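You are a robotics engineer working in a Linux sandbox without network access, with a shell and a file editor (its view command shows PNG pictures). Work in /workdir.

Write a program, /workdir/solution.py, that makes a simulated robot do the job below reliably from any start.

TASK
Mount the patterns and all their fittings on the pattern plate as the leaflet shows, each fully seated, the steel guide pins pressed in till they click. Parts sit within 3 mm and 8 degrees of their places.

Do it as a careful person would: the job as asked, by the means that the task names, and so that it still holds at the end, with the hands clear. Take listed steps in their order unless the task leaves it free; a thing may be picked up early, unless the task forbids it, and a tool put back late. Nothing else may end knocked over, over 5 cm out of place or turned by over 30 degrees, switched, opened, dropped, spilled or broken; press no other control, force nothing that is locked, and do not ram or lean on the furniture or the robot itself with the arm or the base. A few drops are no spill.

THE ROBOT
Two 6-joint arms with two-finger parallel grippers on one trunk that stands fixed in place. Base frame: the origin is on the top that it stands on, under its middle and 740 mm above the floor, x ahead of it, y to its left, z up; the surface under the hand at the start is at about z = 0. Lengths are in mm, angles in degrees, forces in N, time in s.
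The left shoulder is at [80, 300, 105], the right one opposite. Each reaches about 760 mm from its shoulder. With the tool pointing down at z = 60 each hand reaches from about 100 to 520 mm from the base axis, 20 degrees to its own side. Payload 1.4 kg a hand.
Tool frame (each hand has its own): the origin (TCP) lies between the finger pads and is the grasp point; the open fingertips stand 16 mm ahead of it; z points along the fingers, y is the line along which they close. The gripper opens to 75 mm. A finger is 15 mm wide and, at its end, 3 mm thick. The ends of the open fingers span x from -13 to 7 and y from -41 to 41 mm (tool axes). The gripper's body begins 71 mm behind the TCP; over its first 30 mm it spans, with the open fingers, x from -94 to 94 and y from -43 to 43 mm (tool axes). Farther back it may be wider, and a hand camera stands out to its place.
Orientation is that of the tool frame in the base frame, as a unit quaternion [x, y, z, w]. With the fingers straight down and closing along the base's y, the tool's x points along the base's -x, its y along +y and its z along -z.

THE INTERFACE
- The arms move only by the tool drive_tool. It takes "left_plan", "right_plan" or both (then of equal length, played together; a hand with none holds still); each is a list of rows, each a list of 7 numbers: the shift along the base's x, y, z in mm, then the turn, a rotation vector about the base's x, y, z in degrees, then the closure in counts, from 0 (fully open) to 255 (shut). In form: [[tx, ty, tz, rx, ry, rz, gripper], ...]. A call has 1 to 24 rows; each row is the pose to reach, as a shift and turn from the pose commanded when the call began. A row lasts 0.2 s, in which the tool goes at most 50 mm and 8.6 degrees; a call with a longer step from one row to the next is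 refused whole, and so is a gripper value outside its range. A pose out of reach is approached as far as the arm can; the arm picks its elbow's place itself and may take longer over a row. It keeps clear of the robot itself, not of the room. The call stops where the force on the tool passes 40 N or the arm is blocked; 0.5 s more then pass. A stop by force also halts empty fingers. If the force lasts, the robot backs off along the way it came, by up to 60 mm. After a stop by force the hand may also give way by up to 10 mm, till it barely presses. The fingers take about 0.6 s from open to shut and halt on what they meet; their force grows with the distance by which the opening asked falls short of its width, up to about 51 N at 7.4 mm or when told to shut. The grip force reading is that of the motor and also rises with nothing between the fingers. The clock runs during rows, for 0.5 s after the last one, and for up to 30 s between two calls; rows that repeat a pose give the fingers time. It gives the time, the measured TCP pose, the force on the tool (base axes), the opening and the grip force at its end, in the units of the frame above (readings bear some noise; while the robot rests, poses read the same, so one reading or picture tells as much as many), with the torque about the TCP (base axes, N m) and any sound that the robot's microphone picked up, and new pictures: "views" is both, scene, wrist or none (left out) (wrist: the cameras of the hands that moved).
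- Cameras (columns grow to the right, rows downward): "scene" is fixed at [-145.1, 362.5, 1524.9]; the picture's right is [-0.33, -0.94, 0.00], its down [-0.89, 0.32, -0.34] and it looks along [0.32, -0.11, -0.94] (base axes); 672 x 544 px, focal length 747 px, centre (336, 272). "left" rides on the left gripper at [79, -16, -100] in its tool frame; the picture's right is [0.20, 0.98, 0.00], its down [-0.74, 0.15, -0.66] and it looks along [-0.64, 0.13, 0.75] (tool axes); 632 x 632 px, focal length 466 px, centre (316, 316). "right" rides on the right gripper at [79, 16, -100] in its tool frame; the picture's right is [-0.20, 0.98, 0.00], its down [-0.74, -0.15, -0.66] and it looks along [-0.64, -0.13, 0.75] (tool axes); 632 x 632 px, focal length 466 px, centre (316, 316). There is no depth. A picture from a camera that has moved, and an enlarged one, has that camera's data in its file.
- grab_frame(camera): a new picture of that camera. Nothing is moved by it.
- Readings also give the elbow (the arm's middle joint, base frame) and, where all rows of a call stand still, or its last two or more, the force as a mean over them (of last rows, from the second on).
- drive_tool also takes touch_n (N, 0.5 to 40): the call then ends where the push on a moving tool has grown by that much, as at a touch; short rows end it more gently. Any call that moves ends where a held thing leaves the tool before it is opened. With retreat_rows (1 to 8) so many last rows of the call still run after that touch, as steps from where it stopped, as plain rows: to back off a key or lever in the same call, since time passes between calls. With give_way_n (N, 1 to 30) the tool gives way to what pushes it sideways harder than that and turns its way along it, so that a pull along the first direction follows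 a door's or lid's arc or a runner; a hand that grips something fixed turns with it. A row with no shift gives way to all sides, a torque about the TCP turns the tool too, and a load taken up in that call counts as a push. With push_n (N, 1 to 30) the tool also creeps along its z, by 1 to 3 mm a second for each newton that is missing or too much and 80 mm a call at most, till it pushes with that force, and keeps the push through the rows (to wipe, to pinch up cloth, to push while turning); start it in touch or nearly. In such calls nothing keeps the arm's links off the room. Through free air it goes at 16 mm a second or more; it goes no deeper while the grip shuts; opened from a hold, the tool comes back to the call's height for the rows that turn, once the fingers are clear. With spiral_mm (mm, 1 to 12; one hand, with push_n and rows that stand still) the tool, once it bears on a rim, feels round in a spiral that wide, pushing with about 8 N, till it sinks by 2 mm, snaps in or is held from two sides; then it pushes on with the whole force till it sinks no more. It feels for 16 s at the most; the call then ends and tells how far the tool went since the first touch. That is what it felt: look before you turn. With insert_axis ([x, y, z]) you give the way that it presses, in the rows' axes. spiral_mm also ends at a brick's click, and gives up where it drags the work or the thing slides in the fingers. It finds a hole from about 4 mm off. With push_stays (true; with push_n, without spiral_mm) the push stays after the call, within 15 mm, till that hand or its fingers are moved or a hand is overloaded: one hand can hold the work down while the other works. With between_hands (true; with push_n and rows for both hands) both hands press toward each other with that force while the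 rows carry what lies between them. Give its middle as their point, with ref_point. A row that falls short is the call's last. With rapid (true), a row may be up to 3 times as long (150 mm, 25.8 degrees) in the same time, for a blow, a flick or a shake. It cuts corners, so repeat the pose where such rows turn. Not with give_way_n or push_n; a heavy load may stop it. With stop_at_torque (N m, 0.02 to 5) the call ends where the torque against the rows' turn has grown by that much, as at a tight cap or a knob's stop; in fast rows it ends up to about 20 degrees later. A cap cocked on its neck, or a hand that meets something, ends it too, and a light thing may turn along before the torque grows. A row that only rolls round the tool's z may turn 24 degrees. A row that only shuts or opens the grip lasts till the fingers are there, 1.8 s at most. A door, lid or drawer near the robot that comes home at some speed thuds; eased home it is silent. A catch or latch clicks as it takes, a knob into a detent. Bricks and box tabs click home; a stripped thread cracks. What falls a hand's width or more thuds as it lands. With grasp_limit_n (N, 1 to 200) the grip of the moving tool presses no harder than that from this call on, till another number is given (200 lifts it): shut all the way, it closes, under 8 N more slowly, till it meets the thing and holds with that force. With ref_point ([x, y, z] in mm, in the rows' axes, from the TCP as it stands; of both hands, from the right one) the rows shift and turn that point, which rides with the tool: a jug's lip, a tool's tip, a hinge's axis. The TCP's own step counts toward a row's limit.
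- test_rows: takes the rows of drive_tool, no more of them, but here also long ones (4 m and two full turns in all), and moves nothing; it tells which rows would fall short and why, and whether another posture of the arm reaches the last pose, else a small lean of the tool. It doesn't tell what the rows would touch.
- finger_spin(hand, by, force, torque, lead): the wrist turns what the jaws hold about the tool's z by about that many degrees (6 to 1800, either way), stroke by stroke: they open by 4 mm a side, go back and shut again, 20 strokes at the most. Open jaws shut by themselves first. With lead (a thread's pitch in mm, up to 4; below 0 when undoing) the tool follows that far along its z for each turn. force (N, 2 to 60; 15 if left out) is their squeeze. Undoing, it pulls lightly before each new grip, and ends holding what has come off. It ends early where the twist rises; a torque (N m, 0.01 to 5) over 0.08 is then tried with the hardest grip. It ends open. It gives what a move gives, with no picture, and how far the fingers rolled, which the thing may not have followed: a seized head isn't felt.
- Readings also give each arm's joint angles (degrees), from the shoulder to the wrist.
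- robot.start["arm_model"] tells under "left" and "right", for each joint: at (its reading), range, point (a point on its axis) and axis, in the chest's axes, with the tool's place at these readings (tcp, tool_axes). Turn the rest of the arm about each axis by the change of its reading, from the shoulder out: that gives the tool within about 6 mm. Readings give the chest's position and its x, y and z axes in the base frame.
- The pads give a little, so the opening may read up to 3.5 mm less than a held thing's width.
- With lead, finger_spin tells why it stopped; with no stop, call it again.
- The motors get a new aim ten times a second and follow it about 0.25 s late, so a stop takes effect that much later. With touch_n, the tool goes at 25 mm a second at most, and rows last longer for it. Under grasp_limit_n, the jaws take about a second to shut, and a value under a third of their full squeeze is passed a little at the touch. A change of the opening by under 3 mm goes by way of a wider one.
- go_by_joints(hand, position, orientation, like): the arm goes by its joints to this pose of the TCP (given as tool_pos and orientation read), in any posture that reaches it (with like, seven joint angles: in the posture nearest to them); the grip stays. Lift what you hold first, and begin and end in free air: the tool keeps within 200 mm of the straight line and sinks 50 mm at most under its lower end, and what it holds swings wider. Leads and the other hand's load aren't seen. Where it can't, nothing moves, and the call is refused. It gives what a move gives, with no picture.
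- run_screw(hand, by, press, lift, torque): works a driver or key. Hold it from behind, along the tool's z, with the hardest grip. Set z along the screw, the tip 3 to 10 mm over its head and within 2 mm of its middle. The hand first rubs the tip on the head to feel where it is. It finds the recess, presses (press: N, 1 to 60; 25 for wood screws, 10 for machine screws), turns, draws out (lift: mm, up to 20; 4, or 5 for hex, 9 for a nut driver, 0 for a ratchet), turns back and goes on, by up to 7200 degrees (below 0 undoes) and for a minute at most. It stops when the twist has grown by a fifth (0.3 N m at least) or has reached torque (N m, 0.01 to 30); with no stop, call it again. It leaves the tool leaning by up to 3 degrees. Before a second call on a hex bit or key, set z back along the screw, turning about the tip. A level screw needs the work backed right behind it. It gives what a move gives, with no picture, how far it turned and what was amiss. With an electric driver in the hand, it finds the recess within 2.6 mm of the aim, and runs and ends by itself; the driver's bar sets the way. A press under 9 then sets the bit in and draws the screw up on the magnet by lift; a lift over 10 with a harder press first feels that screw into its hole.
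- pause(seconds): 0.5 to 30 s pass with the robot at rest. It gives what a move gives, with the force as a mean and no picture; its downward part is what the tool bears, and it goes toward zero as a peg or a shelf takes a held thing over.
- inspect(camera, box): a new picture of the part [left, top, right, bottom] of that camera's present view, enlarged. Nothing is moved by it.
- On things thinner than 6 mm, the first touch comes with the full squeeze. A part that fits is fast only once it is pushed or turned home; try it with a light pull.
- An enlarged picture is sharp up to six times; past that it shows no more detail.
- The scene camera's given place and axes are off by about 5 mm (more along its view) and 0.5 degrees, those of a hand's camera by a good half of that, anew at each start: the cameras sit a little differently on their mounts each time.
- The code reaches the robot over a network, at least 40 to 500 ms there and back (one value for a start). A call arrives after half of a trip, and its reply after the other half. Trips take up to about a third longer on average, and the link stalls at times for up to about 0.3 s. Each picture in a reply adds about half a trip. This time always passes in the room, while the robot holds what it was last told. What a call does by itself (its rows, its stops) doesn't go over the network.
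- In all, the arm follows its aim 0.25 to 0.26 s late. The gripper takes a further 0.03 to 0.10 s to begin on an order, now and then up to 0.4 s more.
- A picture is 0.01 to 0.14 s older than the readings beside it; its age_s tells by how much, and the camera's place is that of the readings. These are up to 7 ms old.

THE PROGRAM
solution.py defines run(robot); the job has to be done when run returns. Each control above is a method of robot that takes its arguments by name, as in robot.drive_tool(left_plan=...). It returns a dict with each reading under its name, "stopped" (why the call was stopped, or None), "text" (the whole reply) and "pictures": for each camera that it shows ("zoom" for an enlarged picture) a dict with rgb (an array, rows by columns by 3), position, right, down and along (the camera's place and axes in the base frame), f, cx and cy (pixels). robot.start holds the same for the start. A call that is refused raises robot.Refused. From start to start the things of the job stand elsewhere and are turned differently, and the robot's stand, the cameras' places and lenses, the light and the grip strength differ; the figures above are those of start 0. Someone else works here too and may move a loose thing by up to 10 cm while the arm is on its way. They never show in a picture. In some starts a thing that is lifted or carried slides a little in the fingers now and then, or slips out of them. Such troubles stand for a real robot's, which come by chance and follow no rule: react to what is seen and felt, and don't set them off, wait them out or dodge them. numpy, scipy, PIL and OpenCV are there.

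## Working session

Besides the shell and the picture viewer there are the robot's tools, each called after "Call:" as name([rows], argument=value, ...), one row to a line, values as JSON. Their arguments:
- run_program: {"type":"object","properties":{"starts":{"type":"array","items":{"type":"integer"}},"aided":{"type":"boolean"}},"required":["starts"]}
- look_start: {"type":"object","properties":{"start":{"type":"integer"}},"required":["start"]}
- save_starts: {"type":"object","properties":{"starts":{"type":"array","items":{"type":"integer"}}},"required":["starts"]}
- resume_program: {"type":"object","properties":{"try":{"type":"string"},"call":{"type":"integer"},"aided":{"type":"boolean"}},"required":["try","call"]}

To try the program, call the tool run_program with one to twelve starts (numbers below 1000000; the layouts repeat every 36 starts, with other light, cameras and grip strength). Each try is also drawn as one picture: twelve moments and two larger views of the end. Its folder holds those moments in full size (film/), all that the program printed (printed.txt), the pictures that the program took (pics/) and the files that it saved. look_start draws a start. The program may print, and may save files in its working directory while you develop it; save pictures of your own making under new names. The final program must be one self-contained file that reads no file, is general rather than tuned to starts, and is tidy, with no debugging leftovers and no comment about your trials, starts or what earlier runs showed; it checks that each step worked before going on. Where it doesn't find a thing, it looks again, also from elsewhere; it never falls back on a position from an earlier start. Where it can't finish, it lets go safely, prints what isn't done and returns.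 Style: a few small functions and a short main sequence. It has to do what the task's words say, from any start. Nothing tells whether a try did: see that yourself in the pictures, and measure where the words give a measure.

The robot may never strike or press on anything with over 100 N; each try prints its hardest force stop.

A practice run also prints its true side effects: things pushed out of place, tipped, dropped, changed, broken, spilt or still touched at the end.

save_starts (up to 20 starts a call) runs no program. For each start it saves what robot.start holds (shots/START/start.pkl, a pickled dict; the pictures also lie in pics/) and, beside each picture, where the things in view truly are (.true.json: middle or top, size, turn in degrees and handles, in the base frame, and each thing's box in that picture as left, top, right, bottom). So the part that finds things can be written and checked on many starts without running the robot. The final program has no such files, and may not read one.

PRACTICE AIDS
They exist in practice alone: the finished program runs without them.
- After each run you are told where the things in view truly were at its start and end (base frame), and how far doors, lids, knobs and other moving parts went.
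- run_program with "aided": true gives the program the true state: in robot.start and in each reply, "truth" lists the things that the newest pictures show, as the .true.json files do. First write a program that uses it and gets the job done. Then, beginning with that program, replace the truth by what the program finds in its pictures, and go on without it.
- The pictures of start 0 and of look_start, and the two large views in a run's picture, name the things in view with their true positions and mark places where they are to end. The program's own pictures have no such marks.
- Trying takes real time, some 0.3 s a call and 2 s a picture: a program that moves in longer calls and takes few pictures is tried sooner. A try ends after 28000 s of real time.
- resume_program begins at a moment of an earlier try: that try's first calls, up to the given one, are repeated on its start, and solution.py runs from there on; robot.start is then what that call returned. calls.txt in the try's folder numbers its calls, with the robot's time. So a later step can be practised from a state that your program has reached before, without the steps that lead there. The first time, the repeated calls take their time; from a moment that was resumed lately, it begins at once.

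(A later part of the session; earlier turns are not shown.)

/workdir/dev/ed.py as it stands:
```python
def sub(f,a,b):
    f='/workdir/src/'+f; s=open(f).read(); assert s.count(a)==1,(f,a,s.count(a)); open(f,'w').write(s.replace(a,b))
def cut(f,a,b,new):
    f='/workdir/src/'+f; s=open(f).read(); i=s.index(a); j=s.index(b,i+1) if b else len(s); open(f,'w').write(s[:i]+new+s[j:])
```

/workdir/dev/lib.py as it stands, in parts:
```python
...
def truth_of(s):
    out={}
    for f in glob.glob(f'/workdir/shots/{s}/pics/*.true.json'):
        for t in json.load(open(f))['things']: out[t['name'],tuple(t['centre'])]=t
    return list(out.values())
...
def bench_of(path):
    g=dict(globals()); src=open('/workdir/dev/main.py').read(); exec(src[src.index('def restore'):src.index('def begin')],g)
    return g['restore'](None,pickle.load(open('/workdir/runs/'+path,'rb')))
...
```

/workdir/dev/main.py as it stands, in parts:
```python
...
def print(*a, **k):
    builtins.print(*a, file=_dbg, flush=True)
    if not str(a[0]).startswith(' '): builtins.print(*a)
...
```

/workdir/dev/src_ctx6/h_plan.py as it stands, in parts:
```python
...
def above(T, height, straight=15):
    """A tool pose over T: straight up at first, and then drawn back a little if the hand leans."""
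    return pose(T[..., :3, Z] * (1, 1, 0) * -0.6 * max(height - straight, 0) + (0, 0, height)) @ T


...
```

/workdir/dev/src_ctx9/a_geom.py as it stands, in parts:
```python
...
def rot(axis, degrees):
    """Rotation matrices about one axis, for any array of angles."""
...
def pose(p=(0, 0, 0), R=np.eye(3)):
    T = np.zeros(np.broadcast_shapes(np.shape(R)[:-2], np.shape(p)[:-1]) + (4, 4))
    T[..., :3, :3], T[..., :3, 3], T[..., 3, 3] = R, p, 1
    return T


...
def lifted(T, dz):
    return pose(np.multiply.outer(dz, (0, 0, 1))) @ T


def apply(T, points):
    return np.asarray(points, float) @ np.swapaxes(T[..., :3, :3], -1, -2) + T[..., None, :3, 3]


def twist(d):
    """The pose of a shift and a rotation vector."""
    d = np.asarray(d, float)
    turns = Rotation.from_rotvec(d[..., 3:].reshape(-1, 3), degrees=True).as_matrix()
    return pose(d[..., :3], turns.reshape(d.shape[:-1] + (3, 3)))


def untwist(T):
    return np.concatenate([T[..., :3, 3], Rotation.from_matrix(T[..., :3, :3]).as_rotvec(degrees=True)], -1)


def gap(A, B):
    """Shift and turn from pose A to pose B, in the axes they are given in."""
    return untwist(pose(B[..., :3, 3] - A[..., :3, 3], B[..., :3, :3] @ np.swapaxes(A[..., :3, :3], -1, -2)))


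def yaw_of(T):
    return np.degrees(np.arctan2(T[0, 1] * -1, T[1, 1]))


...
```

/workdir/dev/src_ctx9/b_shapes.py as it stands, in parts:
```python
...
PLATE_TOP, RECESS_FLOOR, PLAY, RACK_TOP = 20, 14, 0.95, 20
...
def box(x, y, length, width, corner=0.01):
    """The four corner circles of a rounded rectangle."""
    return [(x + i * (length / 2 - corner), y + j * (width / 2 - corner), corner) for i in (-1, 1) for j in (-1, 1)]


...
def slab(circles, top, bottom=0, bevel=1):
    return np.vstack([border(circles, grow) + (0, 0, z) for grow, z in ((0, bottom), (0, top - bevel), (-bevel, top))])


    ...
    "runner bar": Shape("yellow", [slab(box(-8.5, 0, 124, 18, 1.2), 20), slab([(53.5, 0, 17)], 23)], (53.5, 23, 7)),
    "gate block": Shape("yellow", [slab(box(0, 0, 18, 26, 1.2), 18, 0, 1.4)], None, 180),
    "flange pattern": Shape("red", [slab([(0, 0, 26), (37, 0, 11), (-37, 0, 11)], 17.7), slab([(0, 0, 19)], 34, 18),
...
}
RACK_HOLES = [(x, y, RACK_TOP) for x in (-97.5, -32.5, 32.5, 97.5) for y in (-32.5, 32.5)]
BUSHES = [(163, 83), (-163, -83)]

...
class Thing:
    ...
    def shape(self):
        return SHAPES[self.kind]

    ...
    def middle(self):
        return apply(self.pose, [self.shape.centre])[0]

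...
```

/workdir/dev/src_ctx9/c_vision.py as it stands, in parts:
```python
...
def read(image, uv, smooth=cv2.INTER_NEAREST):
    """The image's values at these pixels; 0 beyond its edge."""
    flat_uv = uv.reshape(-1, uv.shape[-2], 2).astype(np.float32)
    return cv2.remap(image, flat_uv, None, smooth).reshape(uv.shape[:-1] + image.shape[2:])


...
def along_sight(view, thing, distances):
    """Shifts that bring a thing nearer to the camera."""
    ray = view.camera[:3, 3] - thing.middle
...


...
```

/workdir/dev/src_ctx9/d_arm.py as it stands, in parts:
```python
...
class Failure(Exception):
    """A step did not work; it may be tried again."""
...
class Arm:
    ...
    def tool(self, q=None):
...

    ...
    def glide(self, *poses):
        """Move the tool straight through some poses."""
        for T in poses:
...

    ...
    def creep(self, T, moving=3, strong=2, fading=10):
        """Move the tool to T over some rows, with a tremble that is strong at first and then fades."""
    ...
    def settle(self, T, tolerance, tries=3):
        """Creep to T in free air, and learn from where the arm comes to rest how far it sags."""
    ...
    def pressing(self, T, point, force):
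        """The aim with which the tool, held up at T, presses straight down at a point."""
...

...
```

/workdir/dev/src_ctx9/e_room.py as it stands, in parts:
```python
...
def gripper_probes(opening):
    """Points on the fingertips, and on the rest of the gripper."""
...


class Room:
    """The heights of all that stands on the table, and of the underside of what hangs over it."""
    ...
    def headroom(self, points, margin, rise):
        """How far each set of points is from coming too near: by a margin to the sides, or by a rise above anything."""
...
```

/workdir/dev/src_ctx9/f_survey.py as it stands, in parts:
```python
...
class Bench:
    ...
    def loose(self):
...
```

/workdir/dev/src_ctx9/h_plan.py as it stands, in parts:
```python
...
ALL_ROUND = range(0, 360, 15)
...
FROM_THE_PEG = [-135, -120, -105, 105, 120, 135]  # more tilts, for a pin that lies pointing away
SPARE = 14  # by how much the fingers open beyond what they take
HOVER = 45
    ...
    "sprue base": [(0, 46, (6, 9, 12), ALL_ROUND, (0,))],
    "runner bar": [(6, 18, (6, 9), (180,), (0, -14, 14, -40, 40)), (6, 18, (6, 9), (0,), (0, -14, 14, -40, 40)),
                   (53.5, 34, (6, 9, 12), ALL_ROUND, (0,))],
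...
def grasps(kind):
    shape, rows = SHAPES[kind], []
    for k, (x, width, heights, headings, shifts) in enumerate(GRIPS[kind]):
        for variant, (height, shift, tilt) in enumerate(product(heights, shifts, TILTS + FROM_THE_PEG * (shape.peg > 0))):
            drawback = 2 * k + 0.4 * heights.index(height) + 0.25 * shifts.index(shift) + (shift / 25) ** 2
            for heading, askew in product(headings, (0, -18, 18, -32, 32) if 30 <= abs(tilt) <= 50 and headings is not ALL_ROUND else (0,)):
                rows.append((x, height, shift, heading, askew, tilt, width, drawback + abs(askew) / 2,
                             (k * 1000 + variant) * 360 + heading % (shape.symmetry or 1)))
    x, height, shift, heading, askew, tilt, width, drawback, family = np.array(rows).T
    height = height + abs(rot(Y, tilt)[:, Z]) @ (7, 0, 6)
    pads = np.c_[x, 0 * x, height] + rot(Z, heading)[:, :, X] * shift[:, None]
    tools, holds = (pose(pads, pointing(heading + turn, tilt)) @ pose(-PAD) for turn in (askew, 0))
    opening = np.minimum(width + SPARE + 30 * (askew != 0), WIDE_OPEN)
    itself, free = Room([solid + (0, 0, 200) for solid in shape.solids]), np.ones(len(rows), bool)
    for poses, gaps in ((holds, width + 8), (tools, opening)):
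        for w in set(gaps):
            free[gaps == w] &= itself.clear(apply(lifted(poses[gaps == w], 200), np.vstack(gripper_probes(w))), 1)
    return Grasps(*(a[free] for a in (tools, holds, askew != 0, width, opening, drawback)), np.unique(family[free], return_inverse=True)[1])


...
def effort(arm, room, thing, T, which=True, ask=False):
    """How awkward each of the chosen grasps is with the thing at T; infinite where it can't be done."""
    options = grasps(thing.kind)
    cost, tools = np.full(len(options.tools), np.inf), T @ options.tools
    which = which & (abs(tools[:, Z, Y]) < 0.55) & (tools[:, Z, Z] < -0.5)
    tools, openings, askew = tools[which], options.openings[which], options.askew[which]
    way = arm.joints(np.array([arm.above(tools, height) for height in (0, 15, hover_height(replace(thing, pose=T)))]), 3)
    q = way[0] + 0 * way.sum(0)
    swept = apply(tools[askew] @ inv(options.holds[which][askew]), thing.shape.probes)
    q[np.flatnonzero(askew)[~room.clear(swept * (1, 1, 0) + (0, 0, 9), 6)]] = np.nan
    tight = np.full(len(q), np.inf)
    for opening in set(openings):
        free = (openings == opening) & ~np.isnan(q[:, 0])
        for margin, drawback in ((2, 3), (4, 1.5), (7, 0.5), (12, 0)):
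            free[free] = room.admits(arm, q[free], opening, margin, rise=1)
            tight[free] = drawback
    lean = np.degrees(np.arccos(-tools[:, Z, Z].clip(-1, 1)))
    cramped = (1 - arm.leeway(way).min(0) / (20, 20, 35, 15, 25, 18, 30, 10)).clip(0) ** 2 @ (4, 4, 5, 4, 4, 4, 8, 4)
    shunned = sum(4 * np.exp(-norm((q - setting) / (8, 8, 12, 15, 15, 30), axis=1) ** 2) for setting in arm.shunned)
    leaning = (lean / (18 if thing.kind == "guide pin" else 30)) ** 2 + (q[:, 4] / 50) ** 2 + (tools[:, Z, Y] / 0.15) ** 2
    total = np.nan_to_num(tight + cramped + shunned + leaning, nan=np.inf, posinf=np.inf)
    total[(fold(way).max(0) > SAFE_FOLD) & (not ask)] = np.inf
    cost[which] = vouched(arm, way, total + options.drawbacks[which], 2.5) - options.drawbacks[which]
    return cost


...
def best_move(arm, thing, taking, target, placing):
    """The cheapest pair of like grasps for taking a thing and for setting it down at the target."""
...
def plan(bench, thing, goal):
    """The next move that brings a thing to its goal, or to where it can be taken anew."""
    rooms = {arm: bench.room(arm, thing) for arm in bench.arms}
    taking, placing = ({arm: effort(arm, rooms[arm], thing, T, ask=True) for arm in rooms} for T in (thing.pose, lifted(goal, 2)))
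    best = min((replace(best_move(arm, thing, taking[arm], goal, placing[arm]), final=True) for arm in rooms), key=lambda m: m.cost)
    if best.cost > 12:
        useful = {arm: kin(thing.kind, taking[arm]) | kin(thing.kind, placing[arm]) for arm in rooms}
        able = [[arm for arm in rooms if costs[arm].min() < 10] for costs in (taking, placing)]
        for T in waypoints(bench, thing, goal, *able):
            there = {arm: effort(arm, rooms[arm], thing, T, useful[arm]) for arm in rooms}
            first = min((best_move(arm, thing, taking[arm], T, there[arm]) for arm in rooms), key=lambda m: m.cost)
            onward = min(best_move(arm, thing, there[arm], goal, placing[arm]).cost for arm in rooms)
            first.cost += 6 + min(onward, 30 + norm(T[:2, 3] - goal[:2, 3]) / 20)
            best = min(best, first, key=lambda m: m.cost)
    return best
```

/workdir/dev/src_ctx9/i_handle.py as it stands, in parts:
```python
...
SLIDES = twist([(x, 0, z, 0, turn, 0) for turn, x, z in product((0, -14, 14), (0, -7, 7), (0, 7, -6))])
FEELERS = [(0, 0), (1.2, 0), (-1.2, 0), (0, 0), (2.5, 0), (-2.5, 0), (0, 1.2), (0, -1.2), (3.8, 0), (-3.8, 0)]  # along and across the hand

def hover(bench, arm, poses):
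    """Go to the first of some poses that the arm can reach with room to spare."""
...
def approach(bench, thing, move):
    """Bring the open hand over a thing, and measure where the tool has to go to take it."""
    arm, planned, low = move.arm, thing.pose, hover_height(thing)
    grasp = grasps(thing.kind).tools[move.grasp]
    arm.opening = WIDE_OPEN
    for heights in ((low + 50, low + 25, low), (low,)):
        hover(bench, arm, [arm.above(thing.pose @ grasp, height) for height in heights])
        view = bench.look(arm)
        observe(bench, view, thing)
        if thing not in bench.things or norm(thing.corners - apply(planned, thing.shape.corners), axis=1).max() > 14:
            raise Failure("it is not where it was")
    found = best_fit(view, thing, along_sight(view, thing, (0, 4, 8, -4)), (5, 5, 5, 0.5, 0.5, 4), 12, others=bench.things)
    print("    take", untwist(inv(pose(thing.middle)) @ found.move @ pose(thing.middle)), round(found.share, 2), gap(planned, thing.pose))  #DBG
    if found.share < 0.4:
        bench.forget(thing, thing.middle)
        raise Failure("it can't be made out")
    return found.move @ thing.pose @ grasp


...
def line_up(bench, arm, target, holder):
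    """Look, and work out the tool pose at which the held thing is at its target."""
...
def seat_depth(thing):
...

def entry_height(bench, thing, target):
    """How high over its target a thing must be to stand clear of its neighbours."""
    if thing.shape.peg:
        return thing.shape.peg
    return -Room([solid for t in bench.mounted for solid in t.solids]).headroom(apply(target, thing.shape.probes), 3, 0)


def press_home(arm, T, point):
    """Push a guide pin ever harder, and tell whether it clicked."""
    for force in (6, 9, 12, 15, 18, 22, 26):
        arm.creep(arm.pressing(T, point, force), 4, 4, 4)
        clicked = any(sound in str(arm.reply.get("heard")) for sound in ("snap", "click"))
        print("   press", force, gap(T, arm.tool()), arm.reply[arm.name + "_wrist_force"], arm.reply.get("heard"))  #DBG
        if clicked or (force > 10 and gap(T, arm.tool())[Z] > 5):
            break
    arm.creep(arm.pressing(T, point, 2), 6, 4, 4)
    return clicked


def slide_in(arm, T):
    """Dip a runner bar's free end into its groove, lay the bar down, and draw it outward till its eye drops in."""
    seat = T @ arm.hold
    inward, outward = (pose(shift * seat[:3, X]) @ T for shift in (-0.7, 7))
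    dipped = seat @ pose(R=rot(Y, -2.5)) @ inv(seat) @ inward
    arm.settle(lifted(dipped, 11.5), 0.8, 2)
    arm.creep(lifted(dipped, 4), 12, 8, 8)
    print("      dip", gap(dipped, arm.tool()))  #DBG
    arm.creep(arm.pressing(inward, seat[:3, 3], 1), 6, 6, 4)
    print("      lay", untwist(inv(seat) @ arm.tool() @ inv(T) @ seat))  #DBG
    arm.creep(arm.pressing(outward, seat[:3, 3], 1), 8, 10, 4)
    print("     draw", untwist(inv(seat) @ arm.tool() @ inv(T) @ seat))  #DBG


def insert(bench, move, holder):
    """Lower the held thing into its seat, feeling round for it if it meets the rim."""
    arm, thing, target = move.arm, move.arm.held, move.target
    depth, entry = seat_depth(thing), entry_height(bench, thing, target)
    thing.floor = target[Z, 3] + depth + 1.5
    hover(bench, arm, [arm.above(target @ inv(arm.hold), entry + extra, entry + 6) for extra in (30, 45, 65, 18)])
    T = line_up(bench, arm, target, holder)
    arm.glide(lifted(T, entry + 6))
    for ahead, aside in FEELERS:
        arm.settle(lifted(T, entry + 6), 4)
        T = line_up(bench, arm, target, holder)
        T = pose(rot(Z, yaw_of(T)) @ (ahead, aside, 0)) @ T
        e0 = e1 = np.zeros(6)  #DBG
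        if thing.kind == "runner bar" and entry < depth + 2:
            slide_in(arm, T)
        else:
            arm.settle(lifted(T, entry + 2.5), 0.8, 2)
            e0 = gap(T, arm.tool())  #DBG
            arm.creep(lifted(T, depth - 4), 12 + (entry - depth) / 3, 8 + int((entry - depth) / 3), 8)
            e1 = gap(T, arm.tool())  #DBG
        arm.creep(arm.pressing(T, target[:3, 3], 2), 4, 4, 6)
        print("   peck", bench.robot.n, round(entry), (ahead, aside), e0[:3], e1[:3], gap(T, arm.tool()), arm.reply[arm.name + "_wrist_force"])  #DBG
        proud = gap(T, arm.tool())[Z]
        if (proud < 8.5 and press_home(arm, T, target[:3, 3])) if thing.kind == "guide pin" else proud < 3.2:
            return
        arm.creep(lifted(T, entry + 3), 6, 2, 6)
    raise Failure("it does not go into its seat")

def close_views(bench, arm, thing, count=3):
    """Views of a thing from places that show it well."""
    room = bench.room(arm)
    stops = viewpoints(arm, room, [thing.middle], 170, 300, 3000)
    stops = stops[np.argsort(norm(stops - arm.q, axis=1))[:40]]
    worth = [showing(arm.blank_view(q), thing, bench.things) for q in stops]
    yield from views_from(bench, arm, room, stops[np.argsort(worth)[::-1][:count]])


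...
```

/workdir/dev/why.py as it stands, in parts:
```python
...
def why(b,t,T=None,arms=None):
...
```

```bash
cd /workdir; cat > /tmp/e1.py <<'E'
exec(open('/workdir/dev/ed.py').read())
sub('b_shapes.py','[slab(box(0, 0, 18, 26, 1.2), 18, 0, 1.4)]','[slab(box(0, 0, 17.8, 25.8, 1.2), 17.9, 0, 1.4)]')
sub('b_shapes.py','RACK_HOLES = [(x, y, RACK_TOP) for x in (-97.5, -32.5, 32.5, 97.5) for y in (-32.5, 32.5)]\n','')
sub('i_handle.py','FEELERS = [(0, 0), (1.2, 0), (-1.2, 0), (0, 0), (2.5, 0), (-2.5, 0), (0, 1.2), (0, -1.2), (3.8, 0), (-3.8, 0)]',
    'FEELERS = [(0, 0), (1.2, 0), (-1.2, 0), (0, 1.2), (0, -1.2), (3, 0), (-3, 0)]')
sub('i_handle.py','along_sight(view, thing, (0, 4, 8, -4))','along_sight(view, thing, (2, 6, -1.5))')
cut('i_handle.py','def entry_height','def press_home','''def clearances(bench, arm, target):
    """How high over its target the held thing just passes its neighbours, and how high it and the hand are well clear of them."""
    room, points = Room([solid for t in bench.mounted for solid in t.solids]), apply(target, arm.held.shape.probes)
    hand = apply(target @ inv(arm.hold), np.vstack(gripper_probes(arm.width)))
    return -room.headroom(points, 3, 0), -room.headroom(np.vstack([points, hand]), 10, 0)


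''')
cut('i_handle.py','def slide_in','def close_views','''def slide_in(arm, T):
    """Dip a corner of a runner bar's free end into the groove, lay the bar down, and push it in till its eye drops."""
    seat = T @ arm.hold
    over, dipped, swept, laid, pushed = seat @ twist(
        [(3.5, 2.5, 14.5, 4, -4, 0), (3.5, 2.5, 7, 4, -4, 0), (3.5, -3.5, 5, 4, -4, 0), (3.5, 0, 3, 0, -2.7, 0), (-4.5, 0, 1.5, 0, -1.5, 0)]) @ inv(arm.hold)
    arm.settle(over, 0.8, 2)
    for step in (dipped, swept, *(arm.pressing(step, seat[:3, 3], 1.2) for step in (laid, pushed))):
        arm.creep(step, 12, 12, 3)
        print("      slide", untwist(inv(seat) @ arm.tool() @ arm.hold))  #DBG


def rub(arm, T, way, height):
    """Move a thing that has met a rim to and fro on it, pressing lightly, and on down to a height over T."""
    stuck = gap(T, arm.tool())[Z]
    for reach, z in zip((3.5, -3.5, 1.5, 0), np.linspace(stuck - 3, min(height, stuck - 4), 4)):
        arm.creep(pose(reach * way + (0, 0, z)) @ T, 10, 10, 3 if reach else 6)
        print("      rub", reach, round(z, 1), (rot(Z, -yaw_of(T)) @ gap(T, arm.tool())[:3]))  #DBG


def lower(arm, T, first, last):
    """Bring the tool down by stages from one height over T to another, and tell whether it got there."""
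    for height in np.linspace(first, last, 1 + int(np.ceil((first - last) / 7.5))):
        arm.creep(lifted(T, height), 10, 8, 6)
        print("      low", round(height, 1), (rot(Z, -yaw_of(T)) @ gap(T, arm.tool())[:3]))  #DBG
        for way in rot(Z, yaw_of(T)).T[:2]:
            if gap(T, arm.tool())[Z] > height + 2:
                rub(arm, T, way, height)
        if gap(T, arm.tool())[Z] > height + 4:
            return False
    return True


def push_in(arm, T, entry):
    """Try once to put the held thing into its seat, where the tool is at T."""
    thing, point = arm.held, (T @ arm.hold)[:3, 3]
    sliding, catch = thing.kind == "runner bar" and entry < seat_depth(thing) + 2, 8 * (thing.kind == "guide pin")
    if sliding:
        slide_in(arm, T)
    else:
        arm.settle(lifted(T, entry + 2.5), 0.8, 2)
    if not lower(arm, T, 0 if sliding else entry - 4, catch):
        return False
    arm.creep(arm.pressing(T, point, 2), 4, 4, 6)
    print("     pressed", gap(T, arm.tool()))  #DBG
    proud = gap(T, arm.tool())[Z]
    return proud < 8.5 and press_home(arm, T, point) if catch else proud < 3.2


def insert(bench, move, holder):
    """Lower the held thing into its seat, feeling round for it if it meets the rim."""
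    arm, thing, target = move.arm, move.arm.held, move.target
    entry, clear = clearances(bench, arm, target)
    thing.floor = target[Z, 3] + seat_depth(thing) + 1.5
    hover(bench, arm, [arm.above(target @ inv(arm.hold), clear + extra, clear + 6) for extra in (30, 45, 65, 18, 10)])
    T = line_up(bench, arm, target, holder)
    arm.glide(lifted(T, clear + 6))
    if clear > entry + 4:
        arm.settle(lifted(T, clear + 6), 2)
        T = line_up(bench, arm, target, holder)
        arm.creep(lifted(T, entry + 6), 16, 16, 4)
    for ahead, aside in FEELERS:
        arm.settle(lifted(T, entry + 6), 4)
        T = line_up(bench, arm, target, holder)
        T = pose(rot(Z, yaw_of(T)) @ (ahead, aside, 0)) @ T
        done = push_in(arm, T, entry)  #DBG
        print("   peck", bench.robot.n, round(entry), (ahead, aside), round(clear), gap(T, arm.tool()), arm.reply[arm.name + "_wrist_force"])  #DBG
        if done: return  #DBG
        if False:  #DBG
         if push_in(arm, T, entry):
            return
        arm.creep(lifted(T, entry + 3), 6, 2, 6)
    raise Failure("it does not go into its seat")


''')
sub('i_handle.py','''        done = push_in(arm, T, entry)  #DBG
        print("   peck", bench.robot.n, round(entry), (ahead, aside), round(clear), gap(T, arm.tool()), arm.reply[arm.name + "_wrist_force"])  #DBG
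        if done: return  #DBG
        if False:  #DBG
         if push_in(arm, T, entry):
            return
''','''        if push_in(arm, T, entry):
            print("   peck", bench.robot.n, round(entry), (ahead, aside), round(clear), gap(T, arm.tool()), arm.reply[arm.name + "_wrist_force"])  #DBG
            return
        print("   peck", bench.robot.n, round(entry), (ahead, aside), round(clear), gap(T, arm.tool()), arm.reply[arm.name + "_wrist_force"])  #DBG
''')
sub('h_plan.py','''    "runner bar": [(6, 18, (6, 9), (180,), (0, -14, 14, -40, 40)), (6, 18, (6, 9), (0,), (0, -14, 14, -40, 40)),''',
'''    "runner bar": [(6, 18, (6, 9), (180,), (0, -14, 14, -40, 40, 62)), (-14, 18, (6, 9), (0,), (0, -14, 14, -40, 40)),''')
E
python3 /tmp/e1.py; grep -rn RACK_HOLES src dev/*.py | head; cat dev/plan24.py; cat dev/plansnap.py
```

```text
__name__='x'; exec(open('/workdir/dev/plansim.py').read())
class R: pass
for s in map(int,sys.argv[1:]):
    r=R(); r.start=pickle.load(open(f'shots/{s}/start.pkl','rb')); b=Bench(r); T=truth_of(s)
    plate=find_plate(b.overview(r.start))
    if plate.score<.2: (x0,y0),(x1,y1)=b.table; plate=Thing('plate',flat(x0+420,(y0+y1)/2,0,-90))
    b.plate=plate; b.mounted=[plate] + [Thing("bush", plate.pose @ flat(x, y, PLATE_TOP), PLATE_TOP) for x, y in BUSHES]; b.things=list(b.mounted)
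    for t in T:
        k='rack' if 'rack' in t['name'] else t['name']
        if k not in WANTED and k!='rack': continue
        sh=SHAPES[k]; lying=t.get('tilt',0)>45
        b.things.append(Thing(k,flat(*t['centre'][:2],0 if lying else t['foot_top_z'][0],t['yaw'])@sh.stances[lying]))
    print('==',s,plate.pose[:2,3],round(plate.score,2)); simulate(b)
exec(open('/workdir/dev/near.py').read())
for snap in sys.argv[1:]:
    b=bench_of(snap); print('==',snap)
    for t in b.loose():
        if t.kind=='core print': t.pose=flat(*t.middle[:2],t.corners[:,2].min())
    b.things=[t for t in b.things if t.kind in ('plate','bush','rack') or t not in b.mounted]; b.mounted=b.mounted[:3]
    simulate(b)
```

```bash
cd /workdir; cat > /tmp/e2.py <<'E'
exec(open('/workdir/dev/ed.py').read())
sub('h_plan.py','''            for heading, askew in product(headings, (0, -18, 18, -32, 32) if 30 <= abs(tilt) <= 50 and headings is not ALL_ROUND else (0,)):
''','''            skews = ASKEW[:7 if kind == "runner bar" else 5] if 30 <= abs(tilt) <= 50 and headings is not ALL_ROUND else (0,)
            for heading, askew in product(headings, skews):
''')
sub('h_plan.py','SPARE = 14 ','ASKEW = (0, -18, 18, -32, 32, -48, 48)  # how far from square the fingers may come at a part\nSPARE = 14 ')
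sub('h_plan.py','''    q[np.flatnonzero(askew)[~room''','''    swept = np.hstack([swept, (swept + apply(T, thing.shape.probes)) / 2])
    q[np.flatnonzero(askew)[~room''')
sub('h_plan.py','''    best = min((replace(best_move(arm, thing, taking[arm], goal, placing[arm]), final=True) for arm in rooms), key=lambda m: m.cost)
''','''    if thing.kind in ("gate block", "runner bar"):  # these need a camera that looks down on their seat
        shallow = (-(goal @ grasps(thing.kind).holds)[:, Z, X] - 0.15).clip(0)
        placing = {arm: cost + (shallow / 0.2) ** 2 for arm, cost in placing.items()}
    best = min((replace(best_move(arm, thing, taking[arm], goal, placing[arm]), final=True) for arm in rooms), key=lambda m: m.cost)
''')
E
python3 /tmp/e2.py; cat dev/plansim.py; cat dev/near.py | head -40; ls runs/039_start23/snap* runs/039_start20/snap* | head -50
```

```text
exec(open('/workdir/dev/lib.py').read())
def steps(b):
    P=b.plate.pose; holders={}
    for kind,x,y,turn in RECESSES: yield kind,P@flat(x,y,RECESS_FLOOR,turn)
    for pin,hs in (("core print",("flange pattern","wheel pattern","lever pattern")),("sprue pin",("sprue base",)),("riser pin",("runner bar",)),("guide pin",("bush",))):
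        for h in [t for t in b.mounted if t.kind in hs]: yield pin,h.pose@flat(h.shape.hole[0],0,h.shape.hole[1]-SHAPES[pin].peg)
ASK=[0]
exec(open("/workdir/dev/gp.py").read())
def _mf(s,way,spare): ASK[0]+=1; return room_to_fold(way,s.side).min()>spare
Arm.may_fold=_mf
def simulate(b):
    for a in b.arms: b.choose_rest(a,(70,35,0))
    b.unseen=[]
    for kind,goal in steps(b):
        c=[t for t in b.things if t.kind==kind and t not in b.mounted]
        if not c: print('  none',kind); b.mounted.append(Thing(kind,goal)); b.things.append(b.mounted[-1]); continue
        t=min(c,key=lambda t:norm(t.middle-goal[:3,3])); t0=time.time(); out=f'  {kind:16s}{t.middle.round()}'+(' LYING' if t.pose[2,2]<.5 else '')
        for hop in range(4):
            m=plan(b,t,goal)
            if m.cost==np.inf: out+=' FAIL'; break
            tilt=lambda T:round(np.degrees(np.arccos(min(1,-T[2,2])))*(1 if T[2,0]<0 else -1))
            G=grasps(kind); m.width=G.widths[m.grasp]; ask='ASKEW'*int(G.askew[m.grasp]); m.grasp=G.holds[m.grasp]
            out+=f' | {ask}{m.arm.name[0]} c{m.cost:.1f} w{m.width:.0f} t{tilt(t.pose@m.grasp)}/{tilt(m.target@m.grasp)}'+('' if m.final else f' via {m.target[:2,3].round()}')
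            q=m.arm.joints(np.array([t.pose@m.grasp,m.target@m.grasp]),-20); lw=m.arm.leeway(q); out+=f' fold{(188-lw[:,6]).round()} el{q[:,2].round()}'+' !!'*int(lw[:,6].min()<25 or q[:,2].min()<40 or m.cost>14)
            t.pose=m.target
            if m.final: break
        t.pose=goal; b.mounted.append(t); print(out,' %.1fs'%(time.time()-t0),'ask',ASK[0]); ASK[0]=0
if __name__=='__main__':
  for s in map(int,sys.argv[1:]):
    L=load(f'013_start{s}'); b=Bench(Fake(L)); e,P=pickle.load(open(f'runs/013_start{s}/cal.pkl','rb'))
    for a,x in zip(b.arms,e): a.errors=x
    b.things=[Thing(*x) for x in pickle.load(open(f'runs/013_start{s}/things.pkl','rb'))]; b.plate=plate=b.things[0]
    b.mounted=[plate] + [Thing("bush", plate.pose @ flat(x, y, PLATE_TOP), PLATE_TOP) for x, y in BUSHES]; b.things+=b.mounted[1:]
    print('==',s,plate.pose[:2,3]); simulate(b)
__name__='x'; exec(open('/workdir/dev/plansim.py').read()); __name__='gp'; exec(open('/workdir/dev/gp.py').read())
class R: pass
def bench_truth(s):
    r=R(); r.start=pickle.load(open(f'shots/{s}/start.pkl','rb')); b=Bench(r); T=truth_of(s)
    plate=find_plate(b.overview(r.start))
    if plate.score<.2: (x0,y0),(x1,y1)=b.table; plate=Thing('plate',flat(x0+420,(y0+y1)/2,0,-90))
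    b.plate=plate; b.mounted=[plate] + [Thing("bush", plate.pose @ flat(x, y, PLATE_TOP), PLATE_TOP) for x, y in BUSHES]; b.things=list(b.mounted)
    for t in T:
        k='rack' if 'rack' in t['name'] else t['name']
        if k not in WANTED and k!='rack': continue
        sh=SHAPES[k]; lying=t.get('tilt',0)>45
        b.things.append(Thing(k,flat(*t['centre'][:2],0 if lying else t['foot_top_z'][0],t['yaw'])@sh.stances[lying]))
    for a in b.arms: b.choose_rest(a,(70,35,0))
    b.unseen=[]; return b
runs/039_start20/snap_1049.pkl
runs/039_start20/snap_1293.pkl
runs/039_start20/snap_1337.pkl
runs/039_start20/snap_1366.pkl
runs/039_start20/snap_1619.pkl
runs/039_start20/snap_167.pkl
runs/039_start20/snap_1716.pkl
runs/039_start20/snap_231.pkl
runs/039_start20/snap_2335.pkl
runs/039_start20/snap_264.pkl
runs/039_start20/snap_298.pkl
runs/039_start20/snap_379.pkl
runs/039_start20/snap_412.pkl
runs/039_start20/snap_471.pkl
runs/039_start20/snap_555.pkl
runs/039_start20/snap_589.pkl
runs/039_start20/snap_650.pkl
runs/039_start20/snap_696.pkl
runs/039_start20/snap_750.pkl
runs/039_start20/snap_917.pkl
runs/039_start23/snap_1081.pkl
runs/039_start23/snap_1172.pkl
runs/039_start23/snap_139.pkl
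runs/039_start23/snap_158.pkl
runs/039_start23/snap_237.pkl
runs/039_start23/snap_266.pkl
runs/039_start23/snap_313.pkl
runs/039_start23/snap_342.pkl
runs/039_start23/snap_387.pkl
runs/039_start23/snap_421.pkl
runs/039_start23/snap_453.pkl
runs/039_start23/snap_576.pkl
runs/039_start23/snap_622.pkl
runs/039_start23/snap_676.pkl
runs/039_start23/snap_732.pkl
runs/039_start23/snap_776.pkl
runs/039_start23/snap_834.pkl
runs/039_start23/snap_862.pkl
runs/039_start23/snap_895.pkl
runs/039_start23/snap_933.pkl
runs/039_start23/snap_953.pkl
runs/039_start23/snap_97.pkl
runs/039_start23/snap_973.pkl
```

```bash
cd /workdir; time python3 dev/plansnap.py 039_start23/snap_97.pkl 039_start20/snap_167.pkl 2>&1 | cut -c1-200; grep -v "^    \|^   [a-z]" runs/039_start20/dbg.txt | cut -c1-170 | tail -42
```

```text
LOO [1.66 2.95 4.75 8.51]
== 039_start23/snap_97.pkl
  runner bar      [339. 661.  11.] | l c0.9 w18 t-10/-10 fold[103. 139.] el[ 80. 117.]  0.9s ask 0
  runner bar      [635. 598.  11.] | ASKEWl c35.6 w18 t45/45 via [520. 433.] fold[ nan 107.] el[nan 86.] !! | l c1.4 w18 t-10/-10 fold[ 95. 138.] el[ 71. 116.]  2.0s ask 0
  sprue base      [ 631. -154.   13.] | r c10.5 w46 t40/40 via [164. -75.] fold[ 80. 160.] el[ 58. 142.] | l c0.0 w46 t0/0 fold[117. 139.] el[ 93. 116.]  3.8s ask 6
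  flange pattern  [222. 606.  17.] | l c0.1 w38 t0/0 fold[125. 122.] el[90. 95.]  0.5s ask 0
  wheel pattern   [183. 484.  16.] | l c0.0 w56 t0/0 fold[158. 123.] el[132.  98.]  0.7s ask 8
  bearing pattern [232. 761.  25.] | l c1.1 w30 t20/20 fold[ 97. 148.] el[ 65. 123.]  0.4s ask 0
  lever pattern   [490. 640.  16.] | l c3.5 w34 t30/30 fold[ 79. 152.] el[ 49. 128.]  0.6s ask 8
  gate block      [211. 152.   9.] | r c11.8 w18 t20/20 via [274.  46.] fold[ 97. 118.] el[69. 92.] | l c3.8 w18 t0/0 fold[130. 140.] el[ 99. 106.]  2.6s ask 4
  gate block      [515. 127.   9.] | l c4.0 w18 t10/10 fold[ 81. 136.] el[ 46. 106.]  0.5s ask 0
  gate block      [295. 100.   9.] | l c2.4 w18 t10/10 fold[139. 149.] el[113. 120.]  0.5s ask 1
  gate block      [527. -59.   9.] | r c13.0 w26 t20/20 via [290.  54.] fold[ 82. 119.] el[50. 95.] | l c2.8 w18 t10/10 fold[134. 138.] el[106. 109.]  4.3s ask 0
  core print      [183.  88.  16.] | l c0.3 w22 t10/10 fold[154. 124.] el[127.  90.]  1.7s ask 8
  core print      [204.  -9.  16.] | l c0.2 w22 t10/10 fold[134. 126.] el[104.  93.]  1.2s ask 0
  core print      [115.   5.  16.] | l c0.1 w22 t0/0 fold[138. 150.] el[105. 116.]  1.0s ask 8
  sprue pin       [ 35. 124.  41.] | l c1.3 w24 t10/10 fold[166. 136.] el[136. 107.] !!  2.3s ask 9
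  riser pin       [403.  58.  31.] | l c0.4 w28 t-10/-10 fold[112. 136.] el[ 88. 111.]  1.5s ask 0
  riser pin       [ 499. -163.   31.] | l c5.3 w28 t45/45 fold[ 73. 153.] el[ 51. 139.]  0.8s ask 0
  guide pin       [450.  38.  32.] | l c1.3 w16 t10/10 fold[ 91. 115.] el[53. 80.]  1.6s ask 0
  guide pin       [233. 106.  32.] | l c0.3 w16 t0/0 fold[147. 142.] el[122. 115.]  1.3s ask 1
== 039_start20/snap_167.pkl
  runner bar      [ 31. 498.  11.] | l c2.3 w18 t0/0 fold[163. 132.] el[137.  99.] !!  0.6s ask 8
  runner bar      [373. 587.  12.] | l c0.2 w18 t0/0 fold[107. 159.] el[ 77. 131.]  0.6s ask 1
  sprue base      [ 570. -132.   12.] | r c2.1 w46 t30/30 fold[ 94. 117.] el[68. 94.]  0.4s ask 2
  flange pattern  [168. 452.  17.] | l c0.3 w38 t0/0 fold[164. 143.] el[131. 112.] !!  0.5s ask 13
  wheel pattern   [443. 297.  16.] | l c0.0 w56 t0/0 fold[120. 123.] el[96. 96.]  0.5s ask 0
  bearing pattern [-31. 212.  25.] | l c5.3 w30 t-30/-30 fold[166. 159.] el[126. 119.] !!  0.4s ask 16
  lever pattern   [472. 506.  15.] | l c0.3 w34 t10/10 fold[101. 140.] el[ 66. 114.]  0.4s ask 2
  gate block      [419.  42.   9.] | l c5.3 w18 t0/0 fold[ 95. 161.] el[ 56. 129.]  0.7s ask 0
  gate block      [454. -69.   9.] | l c9.9 w18 t20/20 fold[ 77. 161.] el[ 41. 136.]  0.7s ask 1
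  gate block      [ 235. -167.    9.] | r c3.6 w18 t10/10 fold[162. 121.] el[134.  90.]  0.6s ask 5
  gate block      [ 375. -438.    9.] | r c2.8 w18 t10/10 fold[134. 114.] el[105.  82.]  0.6s ask 0
  core print      [44. 94. 16.] | l c0.1 w22 t0/0 fold[160. 143.] el[136. 116.]  1.1s ask 16
  core print      [ 250. -122.   16.] | l c0.5 w22 t10/10 fold[ 97. 126.] el[61. 93.]  1.3s ask 8
  core print      [ 350. -370.   16.] | r c0.2 w22 t10/10 fold[145. 125.] el[115.  91.]  1.0s ask 3
  sprue pin       [ 379. -152.   41.] | r c1.0 w24 t20/20 fold[137.  98.] el[110.  64.]  1.5s ask 8
  riser pin       [470. -10.  31.] | r c1.2 w28 t20/20 fold[ 93. 139.] el[ 60. 110.]  1.2s ask 0
  none riser pin
  guide pin       [ 14. -74.  32.] | r c6.5 w16 t-10/-10 fold[158. 116.] el[138.  83.]  0.9s ask 5
  guide pin       [ 301. -423.   32.] | r c11.1 w16 t40/40 fold[158.  82.] el[138.  57.]  0.9s ask 58
  core print [ 352. -370.   16.] up 1.0 right c0.8 w22.0 tilt 10 pad [ 0.  0. 20.] final True [321.  44.] call 1022 q [-14.  10. 115.  48.  -1.  -1.]
FALLEN 1101 [639.5 -39.3  16.3] [('core ', [642.0, -32.0, 8.0], [1.0, 0.02, -0.04], 0.41), ('core ', [648.0, -32.0, 10.0], [-0.89, 0.45, -0.05], 0.33), ('core ', [641.0, 
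FAILURE 1104 core print no hand can take it
FALLEN 1125 [635.2 -36.7  19. ] [('core ', [636.0, -32.0, 14.0], [0.77, -0.64, 0.02], 0.2), ('core ', [636.0, -32.0, 15.0], [0.78, -0.62, 0.13], 0.17), ('core ', [638.0, 
FALLEN 1148 [467.2 -27.9  16. ] [('core ', [470.0, -18.0, 11.0], [-0.86, 0.51, -0.04], 0.0), ('core ', [469.0, -17.0, 11.0], [-0.86, 0.52, -0.04], 0.0), ('core ', [470.0,
FAILURE 1202 core print it is nowhere to be seen
FALLEN 1255 [640.6 -39.6  14.2] [('core ', [639.0, -31.0, 11.0], [0.85, -0.52, -0.04], 0.16), ('core ', [638.0, -31.0, 11.0], [0.79, -0.61, -0.05], 0.15), ('core ', [638.
FAILURE 1255 core print it is nowhere to be seen
FAILURE 1293 core print it is nowhere to be seen
A core print could not be mounted: no hand can take it; it is nowhere to be seen.
  sprue pin [ 380. -151.   41.] up 1.0 right c1.0 w24.0 tilt 20 pad [ 0.  0. 46.] final True [256. 122.] call 1303 q [ 24.  11. 109.  43.  -1.  -0.]
  riser pin [470. -11.  31.] up 1.0 right c1.2 w28.0 tilt 20 pad [ 0.  0. 36.] final True [257. -26.] call 1339 q [34. 45. 60. 58. -2. -2.]
  riser pin [ -12. -258.   31.] up 1.0 left c12.9 w28.0 tilt -45 pad [-3.  2. 29.] final True [255. 270.] call 1450 q [-114.   60.   50.   60.  -43.  103.]
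FAILURE 1451 riser pin no free way for the arm
  riser pin [ -12. -258.   31.] up 1.0 left c16.4 w28.0 tilt -50 pad [ 0.  0. 37.] final True [255. 270.] call 1535 q [-114.   59.   52.   57.  -48.  103.]
FAILURE 1535 riser pin no free way for the arm
  riser pin [ -12. -258.   31.] up 1.0 left c20.1 w28.0 tilt -45 pad [-3.  2. 37.] final True [255. 270.] call 1619 q [-114.   59.   49.   62.  -43.  103.]
FAILURE 1619 riser pin no free way for the arm
A riser pin could not be mounted: no free way for the arm.
  guide pin [ 14. -74.  32.] up 1.0 right c6.5 w16.0 tilt -10 pad [-3. -3. 34.] final True [340. -40.] call 1625 q [ 117.  -15.  138.   56.    7. -111.]
FAILURE 1625 guide pin no free way for the arm
  guide pin [ 14. -74.  32.] up 1.0 right c6.9 w16.0 tilt -20 pad [-3. -2. 44.] final True [340. -40.] call 1632 q [126.  -8. 134.  58.  18. -88.]
FAILURE 1635 guide pin it is not where it was
  guide pin [ 15. -73.  32.] up 1.0 left c7.7 w16.0 tilt -20 pad [ 4. -1. 35.] final True [340. -40.] call 1646 q [-83.  34.  83.  71.  19. -66.]
FAILURE 1655 guide pin the hand can't reach there
  guide pin [ 14. -74.  32.] up 1.0 right c8.3 w16.0 tilt -20 pad [-3. -3. 35.] final True [340. -40.] call 1669 q [ 126.  -14.  141.   52.   18. -102.]
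FAILURE 1675 guide pin it is not where it was
  guide pin [ 15. -73.  32.] up 1.0 left c8.8 w16.0 tilt -20 pad [ 3. -2. 35.] final True [340. -40.] call 1692 q [-84.  40.  72.  80.  17. -52.]
FAILURE 1695 guide pin no free way for the arm
  guide pin [ 15. -73.  32.] up 1.0 right c11.4 w16.0 tilt -10 pad [-3. -3. 43.] final True [340. -40.] call 1712 q [ 117.  -15.  136.   58.    7. -110.]
FAILURE 1716 guide pin no free way for the arm
A guide pin could not be mounted: no free way for the arm; it is not where it was; the hand can't reach there.
  guide pin [ 15. -74.  32.] up 1.0 left c9.7 w16.0 tilt -20 pad [ 4. -1. 44.] final True [172. 284.] call 1774 q [-82.  32.  83.  72.  20. -68.]
FAILURE 1779 guide pin it is not where it was
  guide pin [ 14. -74.  32.] up 1.0 left c13.5 w16.0 tilt -20 pad [ 4. -1. 44.] final True [172. 284.] call 1857 q [-83.  34.  81.  74.  19. -65.]
FAILURE 1858 guide pin the hand can't reach there
  guide pin [ 14. -74.  32.] up 1.0 right c21.9 w16.0 tilt -10 pad [-3. -3. 34.] final False [ 396. -146.] call 2091 q [ 118.  -14.  137.   56.    7. -108.]
FAILURE 2092 guide pin the hand can't reach there
  guide pin [ 14. -74.  32.] up 1.0 right c23.8 w16.0 tilt -20 pad [-3. -3. 35.] final False [ 377. -138.] call 2330 q [ 126.  -14.  141.   53.   18. -100.]
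FAILURE 2331 guide pin the hand can't reach there
A guide pin could not be mounted: it is not where it was; the hand can't reach there.
DONE {'core print': 1, 'riser pin': 1, 'guide pin': 2} cpu 280
real	0m43.224s
user	0m39.923s
sys	0m3.519s
```

```bash
cd /workdir; cat > /tmp/w20.py <<'E'
exec(open('/workdir/dev/why.py').read()); __name__='gp'; exec(open('/workdir/dev/gp.py').read())
b=bench_of('039_start20/snap_1619.pkl')
for t in b.loose(): print(t.kind,t.middle)
print([ (t['name'],t['centre']) for t in truth_of(20) if t['centre'][0]<60])
print(b.table)
for t in b.loose():
    if t.middle[0]<50: why(b,t)
E
python3 /tmp/w20.py; cat dev/gp.py | head -30
```

```text
LOO [1.66 2.95 4.75 8.51]
guide pin [ 301.06 -422.01   32.  ]
guide pin [ 14.44 -74.2   32.  ]
riser pin [ -12.11 -257.95   31.  ]
core print [628.57 -39.52  15.5 ]
[('bearing pattern', [-34.0, 212.0, 25.0]), ('runner bar', [29.0, 499.0, 12.0]), ('core print', [38.0, 94.0, 16.0]), ('riser pin', [-19.0, -259.0, 31.0])]
[[-170 -580]
 [ 720  780]]
left all=5112 dir=3240 ik=2796 h0=1492 h15=1491 h54.0=1478 tips=274 rest=134 arm=15 fold=15
   best leeway [-92.  11. 113.  33.  20.  36.] [ 80.  99.  60.  54.  67.  81.  54. 100.] pad [-3. -3. 29.] lean 30.0 False
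   best leeway [-102.   11.  113.   34.  -19.  -40.] [ 70.  99.  60.  53.  68.  77.  55. 101.] pad [ 2. -3. 29.] lean 30.0 False
   best leeway [-103.   11.  113.   34.  -19.  -41.] [ 69.  99.  60.  53.  68.  76.  54. 100.] pad [ 0.  0. 29.] lean 30.0 False
right all=5112 dir=3240 ik=3240 h0=1768 h15=1768 h54.0=1740 tips=480 rest=290 arm=205 fold=24
   best leeway [102.  -6. 130.  55. -11. -66.] [70. 82. 43. 32. 76. 51. 32. 66.] pad [-4.  1. 27.] lean 10.0 False
   best leeway [102.  -7. 130.  55. -11. -67.] [70. 81. 43. 32. 76. 50. 32. 65.] pad [ 0.  0. 27.] lean 10.0 False
   best leeway [102.  -7. 128.  54. -10. -51.] [70. 81. 45. 33. 77. 66. 31. 67.] pad [-3.  2. 34.] lean 10.0 False
left all=4968 dir=3240 ik=910 h0=410 h15=390 h51.99999999999999=356 tips=326 rest=25 arm=5 fold=5
   best leeway [-95.  30.  99.  -4.  12.   6.] [ 77.  86.  74.  83.  75. 111.  82. 136.] pad [ 0.  0. 37.] lean 55.0 False
   best leeway [-95.  32.  98.  -5.  12.   6.] [ 77.  84.  74.  82.  75. 111.  83. 137.] pad [-1. -4. 29.] lean 55.0 False
   best leeway [-95.  29.  99.  -2.  12.   6.] [ 77.  87.  74.  85.  75. 111.  81. 134.] pad [ 1.  4. 46.] lean 55.0 False
right all=4968 dir=3240 ik=3240 h0=595 h15=527 h51.99999999999999=282 tips=282 rest=257 arm=173 fold=0
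   best leeway [137.   3. 135.  74.  -5.   2.] [ 35.  91.  38.  13.  82. 115.  13.  56.] pad [-3.  3. 29.] lean 30.0 False
   best leeway [155.   3. 135.  74.   1.  -8.] [ 17.  91.  38.  13.  86. 109.  13.  56.] pad [-4.  1. 29.] lean 30.0 False
   best leeway [146.   3. 134.  74.  -2.  -3.] [ 26.  91.  39.  13.  85. 114.  13.  57.] pad [-3.  2. 29.] lean 30.0 False
_out=pickle.load(open('/workdir/runs/035_start8/probe.pkl','rb'))
_D=np.array([(s,*q) for s,q,w in _out if 'body' in w and q[2]>0])
def _feat(q,s): return np.stack([q[...,1]/60,q[...,3]/45,q[...,4]*s/45,q[...,5]*s/55],-1)
_F=_feat(_D[:,1:],_D[:,0]); _y=fold(_D[:,1:])-177
_K=lambda A,B:np.exp(-.5*((A[:,None]-B)**2).sum(-1))
_Ki=inv(_K(_F,_F)+.05*np.eye(len(_F))); _a=_Ki@_y
def room_to_fold(q,s):
    q=np.nan_to_num(q); return (177+_K(_feat(q.reshape(-1,6),s),_F)@_a).reshape(q.shape[:-1])-fold(q)
if __name__=='gp': print('LOO',np.percentile(abs(_a/np.diag(_Ki)),[50,75,90,99]))
```

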